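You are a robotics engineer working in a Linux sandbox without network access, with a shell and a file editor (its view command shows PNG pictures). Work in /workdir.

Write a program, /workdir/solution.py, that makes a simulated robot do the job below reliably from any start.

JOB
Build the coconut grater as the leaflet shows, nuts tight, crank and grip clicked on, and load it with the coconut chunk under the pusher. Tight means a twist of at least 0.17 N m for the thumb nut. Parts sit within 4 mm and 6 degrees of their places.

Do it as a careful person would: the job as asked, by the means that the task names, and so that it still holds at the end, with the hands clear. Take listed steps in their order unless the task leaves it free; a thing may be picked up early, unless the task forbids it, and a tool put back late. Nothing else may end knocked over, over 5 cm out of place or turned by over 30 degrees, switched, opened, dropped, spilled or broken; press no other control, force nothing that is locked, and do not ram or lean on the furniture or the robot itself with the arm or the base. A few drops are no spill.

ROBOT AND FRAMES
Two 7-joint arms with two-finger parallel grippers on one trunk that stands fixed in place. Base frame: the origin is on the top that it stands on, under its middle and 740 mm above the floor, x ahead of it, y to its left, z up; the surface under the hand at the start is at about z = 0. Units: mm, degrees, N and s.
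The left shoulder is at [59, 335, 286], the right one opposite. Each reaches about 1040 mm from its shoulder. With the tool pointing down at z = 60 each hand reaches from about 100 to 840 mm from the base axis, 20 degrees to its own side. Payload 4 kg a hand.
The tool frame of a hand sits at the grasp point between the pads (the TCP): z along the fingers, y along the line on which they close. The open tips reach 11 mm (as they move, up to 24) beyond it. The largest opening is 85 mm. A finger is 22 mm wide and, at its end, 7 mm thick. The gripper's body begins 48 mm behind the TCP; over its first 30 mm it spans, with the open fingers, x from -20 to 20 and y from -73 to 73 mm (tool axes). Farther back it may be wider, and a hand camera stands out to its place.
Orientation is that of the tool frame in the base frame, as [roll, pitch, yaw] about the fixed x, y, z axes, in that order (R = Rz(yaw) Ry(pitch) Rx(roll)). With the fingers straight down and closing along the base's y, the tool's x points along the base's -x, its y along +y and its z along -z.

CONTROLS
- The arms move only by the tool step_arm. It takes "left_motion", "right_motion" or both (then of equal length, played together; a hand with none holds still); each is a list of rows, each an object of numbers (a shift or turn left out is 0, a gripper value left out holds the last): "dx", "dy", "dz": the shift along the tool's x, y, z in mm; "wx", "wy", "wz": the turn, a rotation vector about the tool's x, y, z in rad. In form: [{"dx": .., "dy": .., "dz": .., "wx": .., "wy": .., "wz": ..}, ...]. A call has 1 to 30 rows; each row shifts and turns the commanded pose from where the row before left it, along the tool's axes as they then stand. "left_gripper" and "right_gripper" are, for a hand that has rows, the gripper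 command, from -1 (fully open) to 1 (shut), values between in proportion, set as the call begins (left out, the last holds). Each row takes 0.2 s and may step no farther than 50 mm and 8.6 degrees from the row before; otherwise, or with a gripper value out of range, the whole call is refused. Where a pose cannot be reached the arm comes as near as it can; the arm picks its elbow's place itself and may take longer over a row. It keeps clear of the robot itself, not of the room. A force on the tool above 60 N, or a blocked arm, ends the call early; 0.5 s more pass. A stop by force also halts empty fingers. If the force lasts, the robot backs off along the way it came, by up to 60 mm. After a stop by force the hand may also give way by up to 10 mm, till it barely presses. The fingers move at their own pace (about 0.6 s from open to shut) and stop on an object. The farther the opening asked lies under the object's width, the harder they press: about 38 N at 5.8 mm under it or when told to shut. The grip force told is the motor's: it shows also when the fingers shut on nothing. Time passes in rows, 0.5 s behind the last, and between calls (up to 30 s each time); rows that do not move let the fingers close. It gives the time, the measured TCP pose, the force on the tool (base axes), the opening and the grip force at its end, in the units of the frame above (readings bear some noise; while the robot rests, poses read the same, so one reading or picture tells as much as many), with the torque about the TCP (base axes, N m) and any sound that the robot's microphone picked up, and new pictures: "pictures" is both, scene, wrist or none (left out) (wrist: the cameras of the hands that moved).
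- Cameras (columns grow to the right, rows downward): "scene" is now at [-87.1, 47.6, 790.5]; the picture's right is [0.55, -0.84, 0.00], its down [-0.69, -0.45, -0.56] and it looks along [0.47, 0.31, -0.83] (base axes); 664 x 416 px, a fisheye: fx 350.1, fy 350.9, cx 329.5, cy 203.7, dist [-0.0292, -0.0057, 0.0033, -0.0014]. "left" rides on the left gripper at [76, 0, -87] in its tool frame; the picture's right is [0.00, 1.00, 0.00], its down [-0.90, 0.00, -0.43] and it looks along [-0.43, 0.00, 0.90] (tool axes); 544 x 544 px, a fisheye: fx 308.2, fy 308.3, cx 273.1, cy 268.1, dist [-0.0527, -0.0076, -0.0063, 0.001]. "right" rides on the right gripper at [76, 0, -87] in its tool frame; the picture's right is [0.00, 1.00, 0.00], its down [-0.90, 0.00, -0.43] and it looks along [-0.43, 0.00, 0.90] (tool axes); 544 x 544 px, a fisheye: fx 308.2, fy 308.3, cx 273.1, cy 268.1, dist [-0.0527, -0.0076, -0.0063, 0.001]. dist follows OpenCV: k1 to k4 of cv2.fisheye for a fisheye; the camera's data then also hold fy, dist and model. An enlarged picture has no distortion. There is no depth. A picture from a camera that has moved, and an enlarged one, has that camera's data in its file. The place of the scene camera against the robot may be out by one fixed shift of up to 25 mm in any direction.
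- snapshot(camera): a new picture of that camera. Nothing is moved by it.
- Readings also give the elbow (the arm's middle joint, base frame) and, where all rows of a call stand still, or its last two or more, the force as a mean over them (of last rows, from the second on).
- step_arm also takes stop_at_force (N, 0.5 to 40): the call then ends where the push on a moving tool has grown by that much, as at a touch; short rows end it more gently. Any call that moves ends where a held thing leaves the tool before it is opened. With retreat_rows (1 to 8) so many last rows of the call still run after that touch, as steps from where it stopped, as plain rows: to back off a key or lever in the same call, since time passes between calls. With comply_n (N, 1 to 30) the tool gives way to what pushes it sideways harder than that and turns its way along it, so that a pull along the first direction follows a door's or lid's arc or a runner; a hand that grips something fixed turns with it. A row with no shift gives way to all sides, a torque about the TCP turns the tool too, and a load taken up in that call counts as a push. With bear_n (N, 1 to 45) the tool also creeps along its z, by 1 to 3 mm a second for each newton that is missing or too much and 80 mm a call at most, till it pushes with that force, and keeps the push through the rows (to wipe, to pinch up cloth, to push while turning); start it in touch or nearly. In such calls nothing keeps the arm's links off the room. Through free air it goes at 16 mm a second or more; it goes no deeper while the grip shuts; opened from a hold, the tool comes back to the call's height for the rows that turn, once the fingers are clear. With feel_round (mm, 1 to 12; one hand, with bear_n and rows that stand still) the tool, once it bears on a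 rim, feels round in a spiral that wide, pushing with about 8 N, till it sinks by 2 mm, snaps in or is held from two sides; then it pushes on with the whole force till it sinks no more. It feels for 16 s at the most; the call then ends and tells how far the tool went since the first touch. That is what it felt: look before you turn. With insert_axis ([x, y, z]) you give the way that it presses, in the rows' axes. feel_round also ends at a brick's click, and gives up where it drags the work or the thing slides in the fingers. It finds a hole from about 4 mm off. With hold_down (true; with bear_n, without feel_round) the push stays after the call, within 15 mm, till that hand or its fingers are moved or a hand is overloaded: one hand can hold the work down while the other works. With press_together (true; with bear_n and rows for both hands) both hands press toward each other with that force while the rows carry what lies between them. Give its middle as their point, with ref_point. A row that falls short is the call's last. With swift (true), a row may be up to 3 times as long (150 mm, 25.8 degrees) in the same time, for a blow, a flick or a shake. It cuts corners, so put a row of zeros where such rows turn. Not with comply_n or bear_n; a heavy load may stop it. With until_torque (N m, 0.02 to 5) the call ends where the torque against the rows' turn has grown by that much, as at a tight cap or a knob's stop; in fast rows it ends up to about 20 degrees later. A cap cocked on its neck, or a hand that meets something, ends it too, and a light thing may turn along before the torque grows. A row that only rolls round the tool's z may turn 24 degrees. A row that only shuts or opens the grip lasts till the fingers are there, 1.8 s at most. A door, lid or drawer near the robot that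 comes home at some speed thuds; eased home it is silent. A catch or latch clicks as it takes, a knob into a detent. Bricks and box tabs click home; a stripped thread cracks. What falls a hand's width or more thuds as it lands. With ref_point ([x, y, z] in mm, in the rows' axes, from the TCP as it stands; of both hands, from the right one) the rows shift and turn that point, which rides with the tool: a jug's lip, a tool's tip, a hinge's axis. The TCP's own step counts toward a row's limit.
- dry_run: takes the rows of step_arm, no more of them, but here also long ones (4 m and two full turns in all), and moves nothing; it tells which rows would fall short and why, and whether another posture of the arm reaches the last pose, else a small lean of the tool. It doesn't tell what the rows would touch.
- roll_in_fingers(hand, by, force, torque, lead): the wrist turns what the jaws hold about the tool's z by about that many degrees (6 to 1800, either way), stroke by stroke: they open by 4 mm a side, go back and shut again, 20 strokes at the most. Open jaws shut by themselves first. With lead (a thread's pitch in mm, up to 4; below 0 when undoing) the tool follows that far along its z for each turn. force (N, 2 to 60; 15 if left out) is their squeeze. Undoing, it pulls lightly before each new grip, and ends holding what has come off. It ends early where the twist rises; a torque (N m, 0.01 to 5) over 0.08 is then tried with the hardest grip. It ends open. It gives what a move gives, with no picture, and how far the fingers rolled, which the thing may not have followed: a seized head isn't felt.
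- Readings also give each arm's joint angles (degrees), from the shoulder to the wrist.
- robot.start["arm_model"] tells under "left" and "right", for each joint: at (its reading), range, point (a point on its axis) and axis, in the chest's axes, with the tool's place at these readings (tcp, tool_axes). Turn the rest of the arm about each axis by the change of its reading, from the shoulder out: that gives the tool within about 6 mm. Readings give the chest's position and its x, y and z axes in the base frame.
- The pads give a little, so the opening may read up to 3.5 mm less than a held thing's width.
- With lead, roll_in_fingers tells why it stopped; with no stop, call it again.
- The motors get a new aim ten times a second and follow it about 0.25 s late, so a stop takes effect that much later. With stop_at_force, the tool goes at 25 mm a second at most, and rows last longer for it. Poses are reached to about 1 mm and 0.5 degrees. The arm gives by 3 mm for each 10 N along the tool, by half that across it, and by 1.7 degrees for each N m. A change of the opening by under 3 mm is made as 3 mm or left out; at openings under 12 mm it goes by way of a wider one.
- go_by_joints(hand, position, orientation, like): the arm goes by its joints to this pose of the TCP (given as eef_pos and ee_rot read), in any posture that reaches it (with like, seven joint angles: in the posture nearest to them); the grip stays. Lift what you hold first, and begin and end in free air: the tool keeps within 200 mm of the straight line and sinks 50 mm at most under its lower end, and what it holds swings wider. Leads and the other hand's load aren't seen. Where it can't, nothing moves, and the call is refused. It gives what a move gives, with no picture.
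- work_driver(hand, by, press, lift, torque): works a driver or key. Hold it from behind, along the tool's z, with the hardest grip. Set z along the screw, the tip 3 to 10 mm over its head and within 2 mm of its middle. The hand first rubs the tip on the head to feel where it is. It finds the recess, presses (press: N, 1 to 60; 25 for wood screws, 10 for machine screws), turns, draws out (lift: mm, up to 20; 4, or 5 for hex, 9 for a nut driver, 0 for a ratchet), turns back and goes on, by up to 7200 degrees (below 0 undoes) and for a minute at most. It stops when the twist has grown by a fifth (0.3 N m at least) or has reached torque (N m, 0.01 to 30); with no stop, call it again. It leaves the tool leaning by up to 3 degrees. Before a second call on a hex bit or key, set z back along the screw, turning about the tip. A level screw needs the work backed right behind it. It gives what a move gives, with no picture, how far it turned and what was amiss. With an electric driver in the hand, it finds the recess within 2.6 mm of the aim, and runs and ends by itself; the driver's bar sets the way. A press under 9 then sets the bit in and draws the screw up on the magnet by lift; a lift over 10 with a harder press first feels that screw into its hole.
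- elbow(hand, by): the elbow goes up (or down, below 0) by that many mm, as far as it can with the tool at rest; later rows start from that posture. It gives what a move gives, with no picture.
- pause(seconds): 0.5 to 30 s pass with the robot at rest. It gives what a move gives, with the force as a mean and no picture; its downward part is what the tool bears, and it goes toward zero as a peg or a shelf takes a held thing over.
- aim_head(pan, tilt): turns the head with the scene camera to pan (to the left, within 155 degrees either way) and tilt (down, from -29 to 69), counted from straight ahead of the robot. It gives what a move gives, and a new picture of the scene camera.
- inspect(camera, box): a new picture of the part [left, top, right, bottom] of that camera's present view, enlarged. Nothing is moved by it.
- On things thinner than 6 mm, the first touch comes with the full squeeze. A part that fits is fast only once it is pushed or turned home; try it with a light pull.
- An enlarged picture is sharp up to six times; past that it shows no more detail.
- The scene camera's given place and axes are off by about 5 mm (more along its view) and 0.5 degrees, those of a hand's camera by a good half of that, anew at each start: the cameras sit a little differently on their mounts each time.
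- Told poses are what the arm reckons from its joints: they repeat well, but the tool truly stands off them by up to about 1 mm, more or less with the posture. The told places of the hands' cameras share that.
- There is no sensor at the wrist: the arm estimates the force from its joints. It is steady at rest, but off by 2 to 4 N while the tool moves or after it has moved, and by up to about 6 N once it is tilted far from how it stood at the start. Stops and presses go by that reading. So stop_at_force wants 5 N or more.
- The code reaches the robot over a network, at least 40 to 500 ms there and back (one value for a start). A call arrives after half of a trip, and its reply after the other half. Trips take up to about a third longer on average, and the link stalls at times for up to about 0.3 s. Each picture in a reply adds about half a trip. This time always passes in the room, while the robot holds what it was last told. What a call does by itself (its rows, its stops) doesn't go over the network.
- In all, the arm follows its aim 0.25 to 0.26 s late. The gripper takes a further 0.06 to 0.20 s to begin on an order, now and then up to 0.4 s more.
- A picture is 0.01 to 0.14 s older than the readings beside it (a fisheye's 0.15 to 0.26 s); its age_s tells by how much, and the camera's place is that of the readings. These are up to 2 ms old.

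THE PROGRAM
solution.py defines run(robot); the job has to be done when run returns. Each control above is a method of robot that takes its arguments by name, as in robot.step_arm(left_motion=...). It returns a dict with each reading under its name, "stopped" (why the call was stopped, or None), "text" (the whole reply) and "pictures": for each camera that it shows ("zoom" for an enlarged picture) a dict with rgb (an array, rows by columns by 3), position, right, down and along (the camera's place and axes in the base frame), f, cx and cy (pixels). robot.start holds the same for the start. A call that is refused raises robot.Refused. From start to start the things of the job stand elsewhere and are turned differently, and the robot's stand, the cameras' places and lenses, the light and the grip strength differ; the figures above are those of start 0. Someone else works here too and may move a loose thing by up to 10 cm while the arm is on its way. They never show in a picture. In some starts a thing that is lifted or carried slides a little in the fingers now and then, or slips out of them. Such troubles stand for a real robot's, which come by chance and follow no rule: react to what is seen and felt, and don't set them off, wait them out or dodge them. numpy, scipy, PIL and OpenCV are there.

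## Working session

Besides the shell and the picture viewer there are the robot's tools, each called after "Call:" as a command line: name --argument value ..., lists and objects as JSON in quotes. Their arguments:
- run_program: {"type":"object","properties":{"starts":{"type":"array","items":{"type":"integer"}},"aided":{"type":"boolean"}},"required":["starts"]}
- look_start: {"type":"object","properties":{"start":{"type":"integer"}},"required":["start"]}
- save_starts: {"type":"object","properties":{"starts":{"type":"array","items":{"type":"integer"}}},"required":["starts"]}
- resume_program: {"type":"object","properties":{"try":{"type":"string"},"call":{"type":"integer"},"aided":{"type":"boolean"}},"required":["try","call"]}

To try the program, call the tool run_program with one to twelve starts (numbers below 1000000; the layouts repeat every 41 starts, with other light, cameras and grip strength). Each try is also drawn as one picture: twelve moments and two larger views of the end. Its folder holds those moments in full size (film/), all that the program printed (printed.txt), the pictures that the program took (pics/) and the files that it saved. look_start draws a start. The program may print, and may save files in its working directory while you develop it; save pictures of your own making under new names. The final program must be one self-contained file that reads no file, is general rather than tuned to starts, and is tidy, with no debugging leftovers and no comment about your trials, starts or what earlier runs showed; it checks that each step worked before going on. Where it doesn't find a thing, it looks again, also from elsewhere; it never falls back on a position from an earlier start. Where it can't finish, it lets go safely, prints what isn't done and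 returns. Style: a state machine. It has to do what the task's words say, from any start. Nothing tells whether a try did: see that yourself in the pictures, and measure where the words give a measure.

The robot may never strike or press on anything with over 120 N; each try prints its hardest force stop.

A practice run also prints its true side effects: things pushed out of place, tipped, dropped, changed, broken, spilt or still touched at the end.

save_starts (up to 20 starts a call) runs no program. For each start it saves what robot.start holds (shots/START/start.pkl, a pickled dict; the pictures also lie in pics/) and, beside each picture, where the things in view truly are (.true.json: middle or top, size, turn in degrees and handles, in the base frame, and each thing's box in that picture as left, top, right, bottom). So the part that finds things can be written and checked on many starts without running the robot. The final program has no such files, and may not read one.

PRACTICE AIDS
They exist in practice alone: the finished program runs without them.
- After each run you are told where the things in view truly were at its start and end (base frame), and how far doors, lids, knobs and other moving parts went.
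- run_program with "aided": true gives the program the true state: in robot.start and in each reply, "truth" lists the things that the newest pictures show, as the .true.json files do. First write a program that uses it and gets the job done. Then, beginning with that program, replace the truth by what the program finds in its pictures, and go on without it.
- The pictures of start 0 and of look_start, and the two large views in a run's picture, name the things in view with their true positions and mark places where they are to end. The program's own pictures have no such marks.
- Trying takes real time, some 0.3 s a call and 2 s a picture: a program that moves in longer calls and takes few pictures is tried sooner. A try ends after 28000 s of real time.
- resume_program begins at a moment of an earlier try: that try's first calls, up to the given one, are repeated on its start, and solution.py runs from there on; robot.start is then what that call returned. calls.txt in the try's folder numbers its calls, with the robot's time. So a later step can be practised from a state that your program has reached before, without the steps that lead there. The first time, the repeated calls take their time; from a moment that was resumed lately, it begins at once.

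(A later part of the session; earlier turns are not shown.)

```bash
cd /workdir && ls && wc -l src/*.py
```

```text
dev
pics
runs
shots
solution.py
src
src_v1
src_v2
src_v3
src_v4
src_v5
src_v6
src_v7
start0
    95 src/a_geom.py
   160 src/b_shapes.py
   262 src/c_parts.py
   212 src/d_view.py
   152 src/e_room.py
   178 src/f_arm.py
   168 src/g_plan.py
   225 src/h2_survey.py
   211 src/h_scene.py
   341 src/i_choice.py
   168 src/j_body.py
   540 src/k_job.py
  2712 total
```

```bash
cd /workdir && cat src/a_geom.py src/b_shapes.py src/c_parts.py
```

```text
import copy
import math
from dataclasses import dataclass, field, replace
from enum import Enum, auto
from functools import partial

import cv2
import numpy as np
from scipy.ndimage import binary_fill_holes, binary_opening, median_filter
from scipy.sparse.csgraph import dijkstra
from scipy.spatial import ConvexHull
from scipy.spatial.transform import Rotation

# ----------------------------------------------------------------------------
# Poses are 4 x 4 matrices; lengths are in mm, angles in degrees.
# ----------------------------------------------------------------------------

X, Y, Z = np.eye(3)


def unit(v):
    v = np.asarray(v, float)
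    return v / np.maximum(np.linalg.norm(v, axis=-1, keepdims=True), 1e-12)


def pose(position=(0, 0, 0), rotation=None):
    T = np.eye(4)
    T[:3, 3] = position
    if rotation is not None:
        T[:3, :3] = rotation
    return T


def shift(x=0.0, y=0.0, z=0.0):
    return pose((x, y, z))


def turn(axis, degrees):
    return pose(rotation=Rotation.from_rotvec(unit(axis) * math.radians(degrees)).as_matrix())


def inverse(T):
    return pose(-T[:3, :3].T @ T[:3, 3], T[:3, :3].T)


def apply(T, points):
    return np.asarray(points, float) @ T[:3, :3].T + T[:3, 3]


def moved(T, offset):
    return pose(T[:3, 3] + offset, T[:3, :3])


def from_twist(twist):
    return pose(twist[:3], Rotation.from_rotvec(twist[3:]).as_matrix())


def to_twist(T):
    return np.concatenate([T[:3, 3], Rotation.from_matrix(T[:3, :3]).as_rotvec()])


def gap(A, B):
    """Distance and angle between two poses."""
    twist = to_twist(inverse(A) @ B)
    return np.linalg.norm(twist[:3]), math.degrees(np.linalg.norm(twist[3:]))


def angle_between(a, b):
    return math.degrees(math.acos(np.clip(unit(a) @ unit(b), -1, 1)))


def heading(v):
    return math.degrees(math.atan2(v[1], v[0]))


def wrap(degrees):
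    return (degrees + 180) % 360 - 180


def swing(a, b):
    """The least turn that takes direction a to direction b."""
    return turn(np.cross(a, b) + 1e-9 * X, angle_between(a, b))


def tool_pose(position, fingers, camera_side):
    """A tool pose from the way its fingers point and the side that its camera is on."""
    z = unit(fingers)
    x = unit(np.asarray(camera_side, float) - z * (z @ camera_side))
    return pose(position, np.column_stack([x, np.cross(z, x), z]))


def level(degrees):
    return np.array([math.cos(math.radians(degrees)), math.sin(math.radians(degrees)), 0.0])


# ----------------------------------------------------------------------------
# Shapes: triangle meshes with the edges that a camera can see.
# ----------------------------------------------------------------------------

@dataclass
class Piece:
    vertices: np.ndarray
    faces: np.ndarray
    lines: list = field(default_factory=list)

    def placed(self, T):
        lines = [(apply(T, a), apply(T, b), T[:3, :3] @ n) for a, b, n in self.lines]
        return Piece(apply(T, self.vertices), self.faces, lines)


def loft(rings):
    """A closed skin over rings of equally many points."""
    rings = np.array(rings, float)
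    count, size = rings.shape[:2]
    i, j = np.mgrid[:count - 1, :size].reshape(2, -1)
    a, b = i * size + j, i * size + (j + 1) % size
    faces = np.concatenate([np.stack([a, b, b + size], 1), np.stack([a, b + size, a + size], 1)])
    vertices = rings.reshape(-1, 3)
    same = (np.linalg.norm(vertices[:, None] - vertices, axis=2) < 1e-6).argmax(1)
    faces = same[faces]
    faces = faces[(faces != np.roll(faces, 1, 1)).all(1)]
    return Piece(vertices, faces if np.linalg.det(vertices[faces]).sum() > 0 else faces[:, ::-1])


def lathe(profile, sides=32):
    """Turns (radius, z) points about z; with four sides the radius is half the square's width."""
    t = (np.arange(sides) + 0.5) * 2 * np.pi / sides
    scale = math.sqrt(2) if sides == 4 else 1.0
    return loft([np.stack([r * scale * np.cos(t), r * scale * np.sin(t), np.full(sides, z)], 1)
                 for r, z in profile])


def block(low, high, rounding=0.0):
    middle, half = np.add(high, low) / 2, np.subtract(high, low) / 2
    if not rounding:
        cube = lathe([(0, -1), (1, -1), (1, 1), (0, 1)], 4)
        return Piece(middle + cube.vertices * half, cube.faces)
    ball = unit([(i, j, k) for i in range(5) for j in range(5) for k in range(5) if i + j + k == 4])
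    signs = np.array([(i, j, k) for i in (-1, 1) for j in (-1, 1) for k in (-1, 1)])
    pattern = (signs[:, None] * (3 + ball)).reshape(-1, 3)
    hull = ConvexHull(pattern)
    faces = hull.simplices.copy()
    inward = np.linalg.det(pattern[faces]) < 0
    faces[inward] = faces[inward, ::-1]
    core = half - rounding
    lines = []
    for corner in signs:
        for axis in np.eye(3)[corner > 0]:
            normal = unit(corner * (1 - axis))
            lines.append((middle + corner * core + rounding * normal,
                          middle + (corner - 2 * axis) * core + rounding * normal, normal))
    return Piece(middle + (signs[:, None] * (core + rounding * ball)).reshape(-1, 3), faces, lines)


def arch(inner, outer, x0, x1):
    """A wall between two (y, z) outlines, from x0 to x1."""
    rings = [np.array([(x0, *a), (x1, *a), (x1, *b), (x0, *b)]) for a, b in zip(inner, outer)]
    return loft([np.tile(rings[0].mean(0), (4, 1)), *rings, np.tile(rings[-1].mean(0), (4, 1))])


def mark(centre, normal, radius):
    """A circle drawn on a surface: the rim of a hole."""
    T = pose(centre) @ swing(Z, normal)
    points = apply(T, [radius * level(a) for a in range(0, 361, 20)])
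    lines = [(a, b, unit(normal)) for a, b in zip(points, points[1:])]
    return Piece(np.zeros((0, 3)), np.zeros((0, 3), int), lines)


def seam(radius, z):
    """A line drawn round a turned surface."""
    lines = [(radius * level(a) + z * Z, radius * level(a + 15) + z * Z, level(a + 7.5)) for a in range(0, 360, 15)]
    return Piece(np.zeros((0, 3)), np.zeros((0, 3), int), lines)


def unhidden(points, eye, triangles):
    """Tells which points no triangle hides from the eye."""
    seen = np.ones(len(points), bool)
    if not len(points) or not len(triangles):
        return seen
    a, b, c = (triangles - eye).transpose(1, 0, 2)
    volume = np.einsum('ij,ij->i', a, np.cross(b, c))
    a, b, c, volume = (v[volume < 0] for v in (a, b, c, volume))
    rays = points - eye
    rays = (rays * (1 - 0.6 / np.linalg.norm(rays, axis=1, keepdims=True))).astype(np.float32)
    sides = [rays @ (np.cross(p, q) / volume[:, None]).T.astype(np.float32) for p, q in ((a, b), (b, c), (c, a))]
    inside = (sides[0] >= 0) & (sides[1] >= 0) & (sides[2] >= 0) & (sides[0] + sides[1] + sides[2] > 1)
    return ~inside.any(1)


class Shape:
    CREASE = math.cos(math.radians(32))

    def __init__(self, pieces):
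        self.pieces = pieces
        ends, normals, marked = [], [], []
        for piece in pieces:
            v, f = piece.vertices, piece.faces
            face_normals = unit(np.cross(v[f[:, 1]] - v[f[:, 0]], v[f[:, 2]] - v[f[:, 0]]))
            sides = {}
            for face, n in zip(f.tolist(), face_normals):
                for k in range(3):
                    sides.setdefault(tuple(sorted((face[k], face[k - 1]))), []).append(n)
            for (i, j), n in sides.items():
                ends.append((v[i], v[j]))
                normals.append((n[0], n[-1]))
                marked.append(False)
            for a, b, n in piece.lines:
                ends.append((a, b))
                normals.append((n, n))
                marked.append(True)
        self.ends, self.normals, self.marked = np.array(ends), np.array(normals), np.array(marked)
        self.bend = np.einsum('ij,ij->i', self.normals[:, 0], self.normals[:, 1])
        self.lengths = np.linalg.norm(self.ends[:, 1] - self.ends[:, 0], axis=1)
        self.triangles = np.concatenate([p.vertices[p.faces] for p in pieces])
        self.corners = np.unique(self.triangles.reshape(-1, 3).round(2), axis=0)
        self.low, self.high = self.corners.min(0), self.corners.max(0)
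        self.middle = (self.low + self.high) / 2
        self.radius = np.linalg.norm(self.corners - self.middle, axis=1).max()
        self.focus = None

    def about(self, centre, radius):
        """The same shape, of which only the edges near a point are looked for."""
        twin = copy.copy(self)
        twin.middle, twin.focus = np.array(centre, float), radius
        return twin

    def skin(self, eye, count=400):
        """Points spread evenly over the surface that the eye sees."""
        a, b, c = self.triangles.transpose(1, 0, 2)
        run = np.cumsum(np.maximum((np.cross(b - a, c - a) * unit(eye - a)).sum(1), 0))
        faces = np.searchsorted(run, (np.arange(count) + 0.5) * run[-1] / count)
        shares = np.random.default_rng(0).dirichlet((1, 1, 1), count)
        points = np.einsum('ij,ijk->ik', shares, self.triangles[faces])
        return points[unhidden(points, eye, self.triangles)]

    def outline(self, eye, count):
        """About count points on the edges seen from the eye: points, directions, on the silhouette."""
        facing = np.einsum('ikj,ij->ik', self.normals, unit(eye - self.ends.mean(1)))
        front = facing > 0
        silhouette = (front[:, 0] != front[:, 1]) & (self.bend < 0.9999)
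        inner = front.all(1) & ((self.bend < self.CREASE) | (self.marked & (facing[:, 0] > 0.3)))
        edges = np.flatnonzero(silhouette | inner)
        run = np.cumsum(self.lengths[edges])
        count = count if self.focus is None else math.ceil(run[-1] * 30 / self.focus)
        along = (np.arange(count) + 0.5) * run[-1] / count
        k = np.searchsorted(run, along)
        edges = edges[k]
        t = (run[k] - along) / self.lengths[edges]
        a, b = self.ends[edges, 0], self.ends[edges, 1]
        points = a + t[:, None] * (b - a)
        seen = np.linalg.norm(points - self.middle, axis=1) < (self.focus or np.inf)
        seen[seen] = unhidden(points[seen], eye, self.triangles)
        return points[seen], unit(b - a)[seen], silhouette[edges][seen]


# ----------------------------------------------------------------------------
# The gripper and the parts of the kit, each in a frame of its own.
# ----------------------------------------------------------------------------

OPEN = 85.0


def tip_reach(width):
    """How far beyond the TCP the finger tips are at this opening."""
    return 24.2 - 57.15 * (1 - math.sqrt(1 - ((width / 2 - 5.6) / 57.15) ** 2))


def pads(width):
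    tip = tip_reach(width)
    side = [(11, tip - 37.5)] + [(6 + 5 * math.cos(a), tip - 5 + 5 * math.sin(a)) for a in np.linspace(0, np.pi / 2, 5)]
    side += [(-x, z) for x, z in side[::-1]]
    pieces = []
    for sign in (1, -1):
        inner, outer = sign * (width / 2 + 0.2), sign * (width / 2 + 6.85)
        pieces.append(loft([[(0, inner, tip - 15)] * len(side), [(x, inner, z) for x, z in side],
                            [(x, outer, z) for x, z in side], [(0, outer, tip - 15)] * len(side)]))
    return pieces


def linkage(width):
    """Triangles round all of the gripper but its pads: what it hides from its own camera."""
    tip, face = tip_reach(width), width / 2
    pieces = [block((-20, -42, -100), (20, 42, -48))]
    for sign in (1, -1):
        sections = [(8, face + 7, face + 14, tip - 6), (9, face + 7, face + 14, tip - 37),
                    (15, face - 1, face + 31, tip - 39), (20, 5, 72, -78)]
        rings = [[(x, sign * a, z), (-x, sign * a, z), (-x, sign * b, z), (x, sign * b, z)] for x, a, b, z in sections]
        pieces.append(loft([[np.mean(rings[0], 0)] * 4, *rings, [np.mean(rings[-1], 0)] * 4]))
    return np.concatenate([p.vertices[p.faces] for p in pieces])


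def hand_spheres(width):
    """Spheres (x, y, z, radius) in the tool frame that cover the hand, with a little room to spare."""
    tip, face = tip_reach(width), width / 2
    balls = []
    for s in (1, -1):
        balls += [(x, s * (face + 3.5), tip - back, 3.6) for x in (-7.2, 0, 7.2) for back in (3.8, 12, 22, 33)]
        balls += [(0, s * (face + 7), tip - back, 7.5) for back in (13, 22, 32)]
        knuckle, elbow = np.array([face + 21, tip - 46]), np.array([58 + face * 0.1, -72 - face * 0.35])
        for x in (-6, 6):
            balls.append((x, s * (face + 7), tip - 44, 9))
            balls += [(x, s * y, z, 10.5) for y, z in np.linspace(knuckle, elbow, 4)]
        balls += [(0, s * 22, -68, 22), (0, s * 24, -90, 25), (64, s * 24, -158, 28)]
    balls += [(0, 0, -68, 22), (0, 0, -120, 42), (0, 0, -155, 46), (-38, 0, -105, 26),
              (88, 0, -104, 25), (55, 0, -116, 16), (64, 0, -158, 28)]
    return np.array(balls)


@dataclass
class Grasp:
    """The tool's pose in a part's frame. A grasp that is not for fitting only serves to set the part down."""
    tool: np.ndarray
    width: float
    opening: float
    cost: float
    fitting: bool = True


def grasps(point, fingers, closing, width, depth, tilts=(0,), spare=14.0, cost=0.0, best_tilt=0.0, side_cost=0.0):
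    """Grasps that put a point of the part between the pads, depth mm from their tips.

    The tool is tilted about the closing line, and its camera is on either side, on one of them at an extra cost.
    """
    found = []
    for tilt in tilts:
        z = turn(closing, tilt)[:3, :3] @ fingers
        tip = np.add(point, z * (depth - 6 * abs(math.sin(math.radians(tilt)))))
        for side in (1, -1):
            tool = tool_pose(tip - z * tip_reach(width), z, side * np.cross(closing, z))
            price = cost + (abs(tilt - best_tilt) / 25) ** 1.5 + (side_cost if side > 0 else 0)
            found.append(Grasp(tool, width, min(width + spare, OPEN), price))
    return found


def all_round(point, closing, width, depth=7.0, step=22.5, cost=0.0):
    """Grasps for setting a part down, from every side round a closing line."""
    first = unit(np.cross(closing, X if abs(closing[0]) < 0.5 else Y))
    return [replace(grasp, fitting=False) for angle in np.arange(0, 360, step)
            for grasp in grasps(point, turn(closing, angle)[:3, :3] @ first, closing, width, depth, cost=cost + 1)]


def shaft_grasps():
    """The drum's shaft, held aslant with a corner of the pads next to the collar."""
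    found = []
    for tilt, cost in ((45, 0), (35, 0.6), (55, 0.3), (65, 1.0), (25, 2.0), (75, 2.5), (90, 3.0)):
        z = turn(Y, tilt)[:3, :3] @ -Z
        x = np.cross(Y, z)
        corner = np.array([0, 0, 75.3]) - 6 * x * np.sign(-x[2])
        for side in (1, -1):
            found.append(Grasp(tool_pose(corner + z * (5 - tip_reach(12)), z, side * x), 12, 32, cost))
    return found


def about_z(count):
    return [turn(Z, 360 * k / count) for k in range(count)]


def half_circle(radius, z, side):
    t = np.linspace(0, np.pi, 17)
    return np.stack([radius * np.cos(t), z + side * radius * np.sin(t)], 1)


def housing(z, side):
    """The half pipe of the cradle or the hood, with its notched end wall."""
    notch = ([(7, z + side * 6.5 * k / 4) for k in range(4)] + [(7 - 14 * k / 8, z + side * 6.5) for k in range(9)]
             + [(-7, z + side * 6.5 * k / 4) for k in (3, 2, 1, 0)])
    outer = half_circle(32, z, side)
    return [arch(half_circle(25.7, z, side), outer, -28, 22), arch(notch, outer, 22, 28)]


def tube(inner, outer, bottom, top, sides):
    return lathe([(inner, bottom), (outer, bottom), (outer, top), (inner, top), (inner, bottom)], sides)


def box(low, high):
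    return np.add(high, low) / 2, np.subtract(high, low) / 2, 0.0


def rod(radius, bottom, top, x=0.0, y=0.0):
    return np.array([x, y, (bottom + top) / 2]), np.array([radius, radius, (top - bottom) / 2]), radius


def resting(shape, down):
    """The pose, centred on the origin, in which a shape lies on the table with about that side down."""
    planes = ConvexHull(shape.corners).equations
    plane = planes[(planes[:, :3] @ unit(down)).argmax()]
    T = shift(0, 0, -plane[3]) @ swing(plane[:3], -Z)
    return moved(T, -apply(T, shape.middle) * (1, 1, 0))


@dataclass(eq=False)
class Kind:
    """A kind of part: its looks, its solids, how it may be held and how it lies on the table.

    paints: (colour, from which z on). downs: the sides that it can lie on, the usual ones first.
    par: the share of its edges that a good picture shows. twin: a turn that looks the same
    from above, and the directions from which it does not.
    """
    label: str
    paints: list
    par: float
    shape: Shape
    solids: list
    symmetries: list
    grasps: list
    downs: list
    usual: int = 1
    turned: bool = False
    twin: tuple = None
    delicate: bool = False

    def __post_init__(self):
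        self.rests = [resting(self.shape, down) for down in self.downs]


def make_kinds():
    both = (1, -1)
    leans = (0, 15, -15, 30, -30, 45, -45)
    ends = [(s, 0, 0.9) for s in both]
    return {
        'base': Kind(
            'base', [('green', 0)], 0.7,
            Shape([replace(block((-95, -60, 0), (95, 60, 16), 3.8), lines=[]), tube(14.6, 21.5, 16, 46, 4).placed(shift(40)),
                   tube(29.1, 31.8, 16, 20, 32).placed(shift(-33)),
                   *(mark((40, s * 21.5, 32), s * Y, 3.5) for s in both)]),
            [box((-95, -60, 0), (95, 60, 16)), box((18.5, -21.5, 16), (61.5, 21.5, 46)), rod(32, 16, 20, -33)],
            about_z(1), grasps((40, 0, 46), -Z, X, 43, 26, (0, 15, -15)), [-Z]),
        'bowl': Kind(
            'catch bowl', [('white', 0)], 0.6,
            Shape([lathe([(0, 0), (26.4, 0), (26.4, 5), (33, 10), (39, 20), (43.1, 42.7), (40, 42.7),
                          (36, 20.5), (30.5, 11.5), (22.4, 4.8), (0, 4.8)], 40)]),
            [rod(27, 0, 8), rod(39, 8, 22), rod(43.3, 22, 42.5)], about_z(12),
            grasps((39.6, 0, 34.5), turn(Y, 10)[:3, :3] @ -Z, turn(Y, 10)[:3, :3] @ X, 4, 8, leans[:5], spare=18),
            [-Z, Z], turned=True),
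        'post': Kind(
            'post', [('steel', 0)], 0.85,
            Shape([lathe([(0, 0), (12.5, 0), (13.95, 2), (13.95, 85), (9, 85), (9, 99), (7, 101), (0, 101)], 4),
                   *(mark((0, s * 13.95, 16), s * Y, 4) for s in both)]),
            [box((-14, -14, 0), (14, 14, 85)), box((-9, -9, 85), (9, 9, 101))], about_z(2),
            [g for closing in (X, Y) for g in grasps((0, 0, 74), -Z, closing, 28, 10, leans + (60, -60))
             + all_round((0, 0, 50), closing, 28, step=45)],
            [-Z, X, Y], twin=(turn(Z, 90), [(a, b, 1.3) for a in both for b in both])),
        'pin': Kind(
            'lock pin', [('steel', -51), ('brass', 0)], 0.75,
            Shape([block((-8.85, -8.85, 0), (8.85, 8.85, 20)), lathe([(0, 0), (2.75, 0), (2.75, -47.6), (1.3, -51.3), (0, -51.3)], 20)]),
            [box((-9, -9, 0), (9, 9, 20)), rod(3, -51, 0)], about_z(4),
            grasps((0, 0, 13.5), -Y, X, 18, 7, (0, 15, 30, 45), best_tilt=20, side_cost=8)
            + all_round((0, 0, 10), X, 18, 5.5),
            [-Y, Z]),
        'cradle': Kind(
            'drum cradle', [('green', 0)], 0.75,
            Shape([*housing(49.5, -1), block((-16.6, -16.6, 0), (16.6, 16.6, 21)),
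                   *(block((-12.1, min(29 * s, 66.1 * s), 42.3), (12.1, max(29 * s, 66.1 * s), 49.3), 0.8) for s in both),
                   *(lathe([(0, 49.3), (3, 49.3), (3, 68.8), (2, 69.8), (0, 69.8)], 16).placed(shift(0, s * 56)) for s in both)]),
            [box((-28, -32, 18), (28, 32, 49.5)), box((-17, -17, 0), (17, 17, 18)), box((-12, -66, 42), (12, 66, 49.5)),
             *(rod(3, 49, 70, 0, s * 56) for s in both)], about_z(1),
            grasps((0, 0, 49.5), -Z, X, 56, 34.5, spare=16) + grasps((0, 0, 49.5), -Z, X, 56, 36, (15, -15, 28, -28), spare=16)
            + all_round((0, 0, 26), X, 56, 9, 45) + all_round((0, 0, 9), Y, 33, 6, 45)
            + [g for s in both for g in all_round((0, 42 * s, 46), X, 24, 5, 45, 1)]
            + [replace(g, fitting=False) for s in both for angle in (45, 90, 135)
               for g in grasps((0, 56 * s, 60), -Z, level(angle), 6, 7, (0, 30, -30, 45, -45), cost=4)],
            [-Z, X, -X, (0, 0.65, -0.76), (0, -0.65, -0.76), (0.6, 0, 0.8), (-0.6, 0, 0.8)],
            twin=(turn(Z, 180), [(s, 0, 1.5) for s in both])),
        'drum': Kind(
            'grater drum', [('steel', 0)], 0.85,
            Shape([lathe([(0, 0), (25.1, 0), (25.1, 53.1), (6, 53.1), (6, 65.3), (10.6, 65.3), (10.6, 68.8), (6, 68.8),
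                          (6, 90.2), (4.3, 92.5), (0, 92.5)])]),
            [rod(25, 0, 53), rod(10.6, 65, 69), rod(6, 53, 92.5)], about_z(24),
            shaft_grasps() + all_round((0, 0, 36), X, 50, step=45), [-Z, X], turned=True),
        'hood': Kind(
            'feed hood', [('green', 0)], 0.72,
            Shape([*housing(0, 1), tube(17.2, 20.7, 24, 77.8, 4),
                   *(block((-12.1, min(29 * s, 66.1 * s), 0.2), (12.1, max(29 * s, 66.1 * s), 7.8), 0.8) for s in both),
                   *(mark((0, s * 56, 7.8), Z, 3.7) for s in both)]),
            [box((-28, -32, 0), (28, 32, 18)), box((-28, -26, 18), (28, 26, 32)), box((-21, -21, 32), (21, 21, 78)),
             box((-12, -66, 0), (12, 66, 8))], about_z(1),
            [g for closing in (X, Y) for g in grasps((0, 0, 62), -Z, closing, 41.5, 12, leans)
             + all_round((0, 0, 52), closing, 41.5, step=45)] + all_round((0, 0, 22), X, 56, 9, 45),
            [-Z, X, -X, Z, (0, 0.84, 0.54), (0, -0.84, 0.54)], twin=(turn(Z, 180), ends)),
        'nut': Kind(
            'thumb nut', [('brass', 0)], 0.88,
            Shape([lathe([(3.3, 0), (8, 0), (8, 12.8), (12.4, 12.8), (12.4, 23.7), (4.3, 23.7), (3.3, 22.7), (3.3, 0)])]),
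            [rod(8, 0, 12.6), rod(12.4, 12.6, 24)], about_z(12),
            grasps((0, 0, 18), -Z, X, 24, 8)[:1] + all_round((0, 0, 18), X, 24, 5)[::2],
            [-Z, Z, X, (0.95, 0, -0.32)], turned=True),
        'crank': Kind(
            'crank', [('steel', 0)], 0.68,
            Shape([lathe([(0, 12), (6.2, 12), (6.2, 1.3), (7.8, 0), (11.95, 0), (11.95, 17.3), (11.5, 17.7), (0, 17.7)]),
                   seam(12, 14.4), block((9, -7.5, 0), (78, 7.5, 9), 1.1),
                   lathe([(0, 9), (3.5, 9), (3.5, 29.4), (2.5, 31.4), (0, 31.4)], 20).placed(shift(69))]),
            [rod(12, 0, 17.7), box((9, -7.5, 0), (78, 7.5, 9)), rod(3.5, 9, 31.5, 69)], about_z(1),
            [g for up in both for g in grasps((0, 0, 21), -up * Y, up * X, 24, 10, (0, 15, 30), best_tilt=15, side_cost=1.5)]
            + all_round((30, 0, 4.5), Z, 9, 5) + all_round((30, 0, 4.5), Y, 15, 3, 45),
            [(0.06, -1, 0), (0.06, 1, 0), -Z, (-0.2, 0, 1)], usual=2),
        'grip': Kind(
            'crank grip', [('wood', 0)], 0.8,
            Shape([lathe([(0, 20), (4.3, 20), (4.3, 1.5), (5.9, 0), (10.1, 0), (10.6, 0.5), (10.6, 25.7), (12.1, 36.2),
                          (9.5, 43.8), (8.3, 45.1), (0, 45.1)]), seam(10.65, 25.7)]),
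            [rod(11, 0, 28), rod(12, 28, 45)], about_z(24),
            grasps((0, 0, 14.5), -Y, X, 21, 8.5, (15, 30, 45), best_tilt=30, side_cost=1.5) + all_round((0, 0, 16), X, 21, 6),
            [(0, -1, -0.04), -Z, Z], turned=True),
        'chunk': Kind(
            'coconut chunk', [('white', 0), ('brown', 20.7)], 0.88,
            Shape([block((-11.9, -11.9, 0), (11.9, 11.9, 20.8), 2), block((-11.9, -11.9, 20.8), (11.9, 11.9, 23.6), 1.2)]),
            [box((-12, -12, 0), (12, 12, 24))], about_z(4),
            grasps((0, 0, 23.6), -Z, X, 24, 6.5, leans)[::2] + all_round((0, 0, 12), X, 24, 5)[::2],
            [-Z, X, Z], delicate=True),
        'pusher': Kind(
            'pusher', [('wood', 0)], 0.82,
            Shape([block((-16, -16, 0), (16, 16, 39.8)),
                   lathe([(0, 39.8), (8, 39.8), (8, 51), (14, 54), (14, 64), (8, 69), (0, 69)])]),
            [box((-16, -16, 0), (16, 16, 40)), rod(14, 40, 69)], about_z(4),
            grasps((0, 0, 40), -Z, X, 32, 7.5, leans)[::2] + all_round((0, 0, 24), X, 32)[::2],
            [-Z, X, Z]),
    }
```

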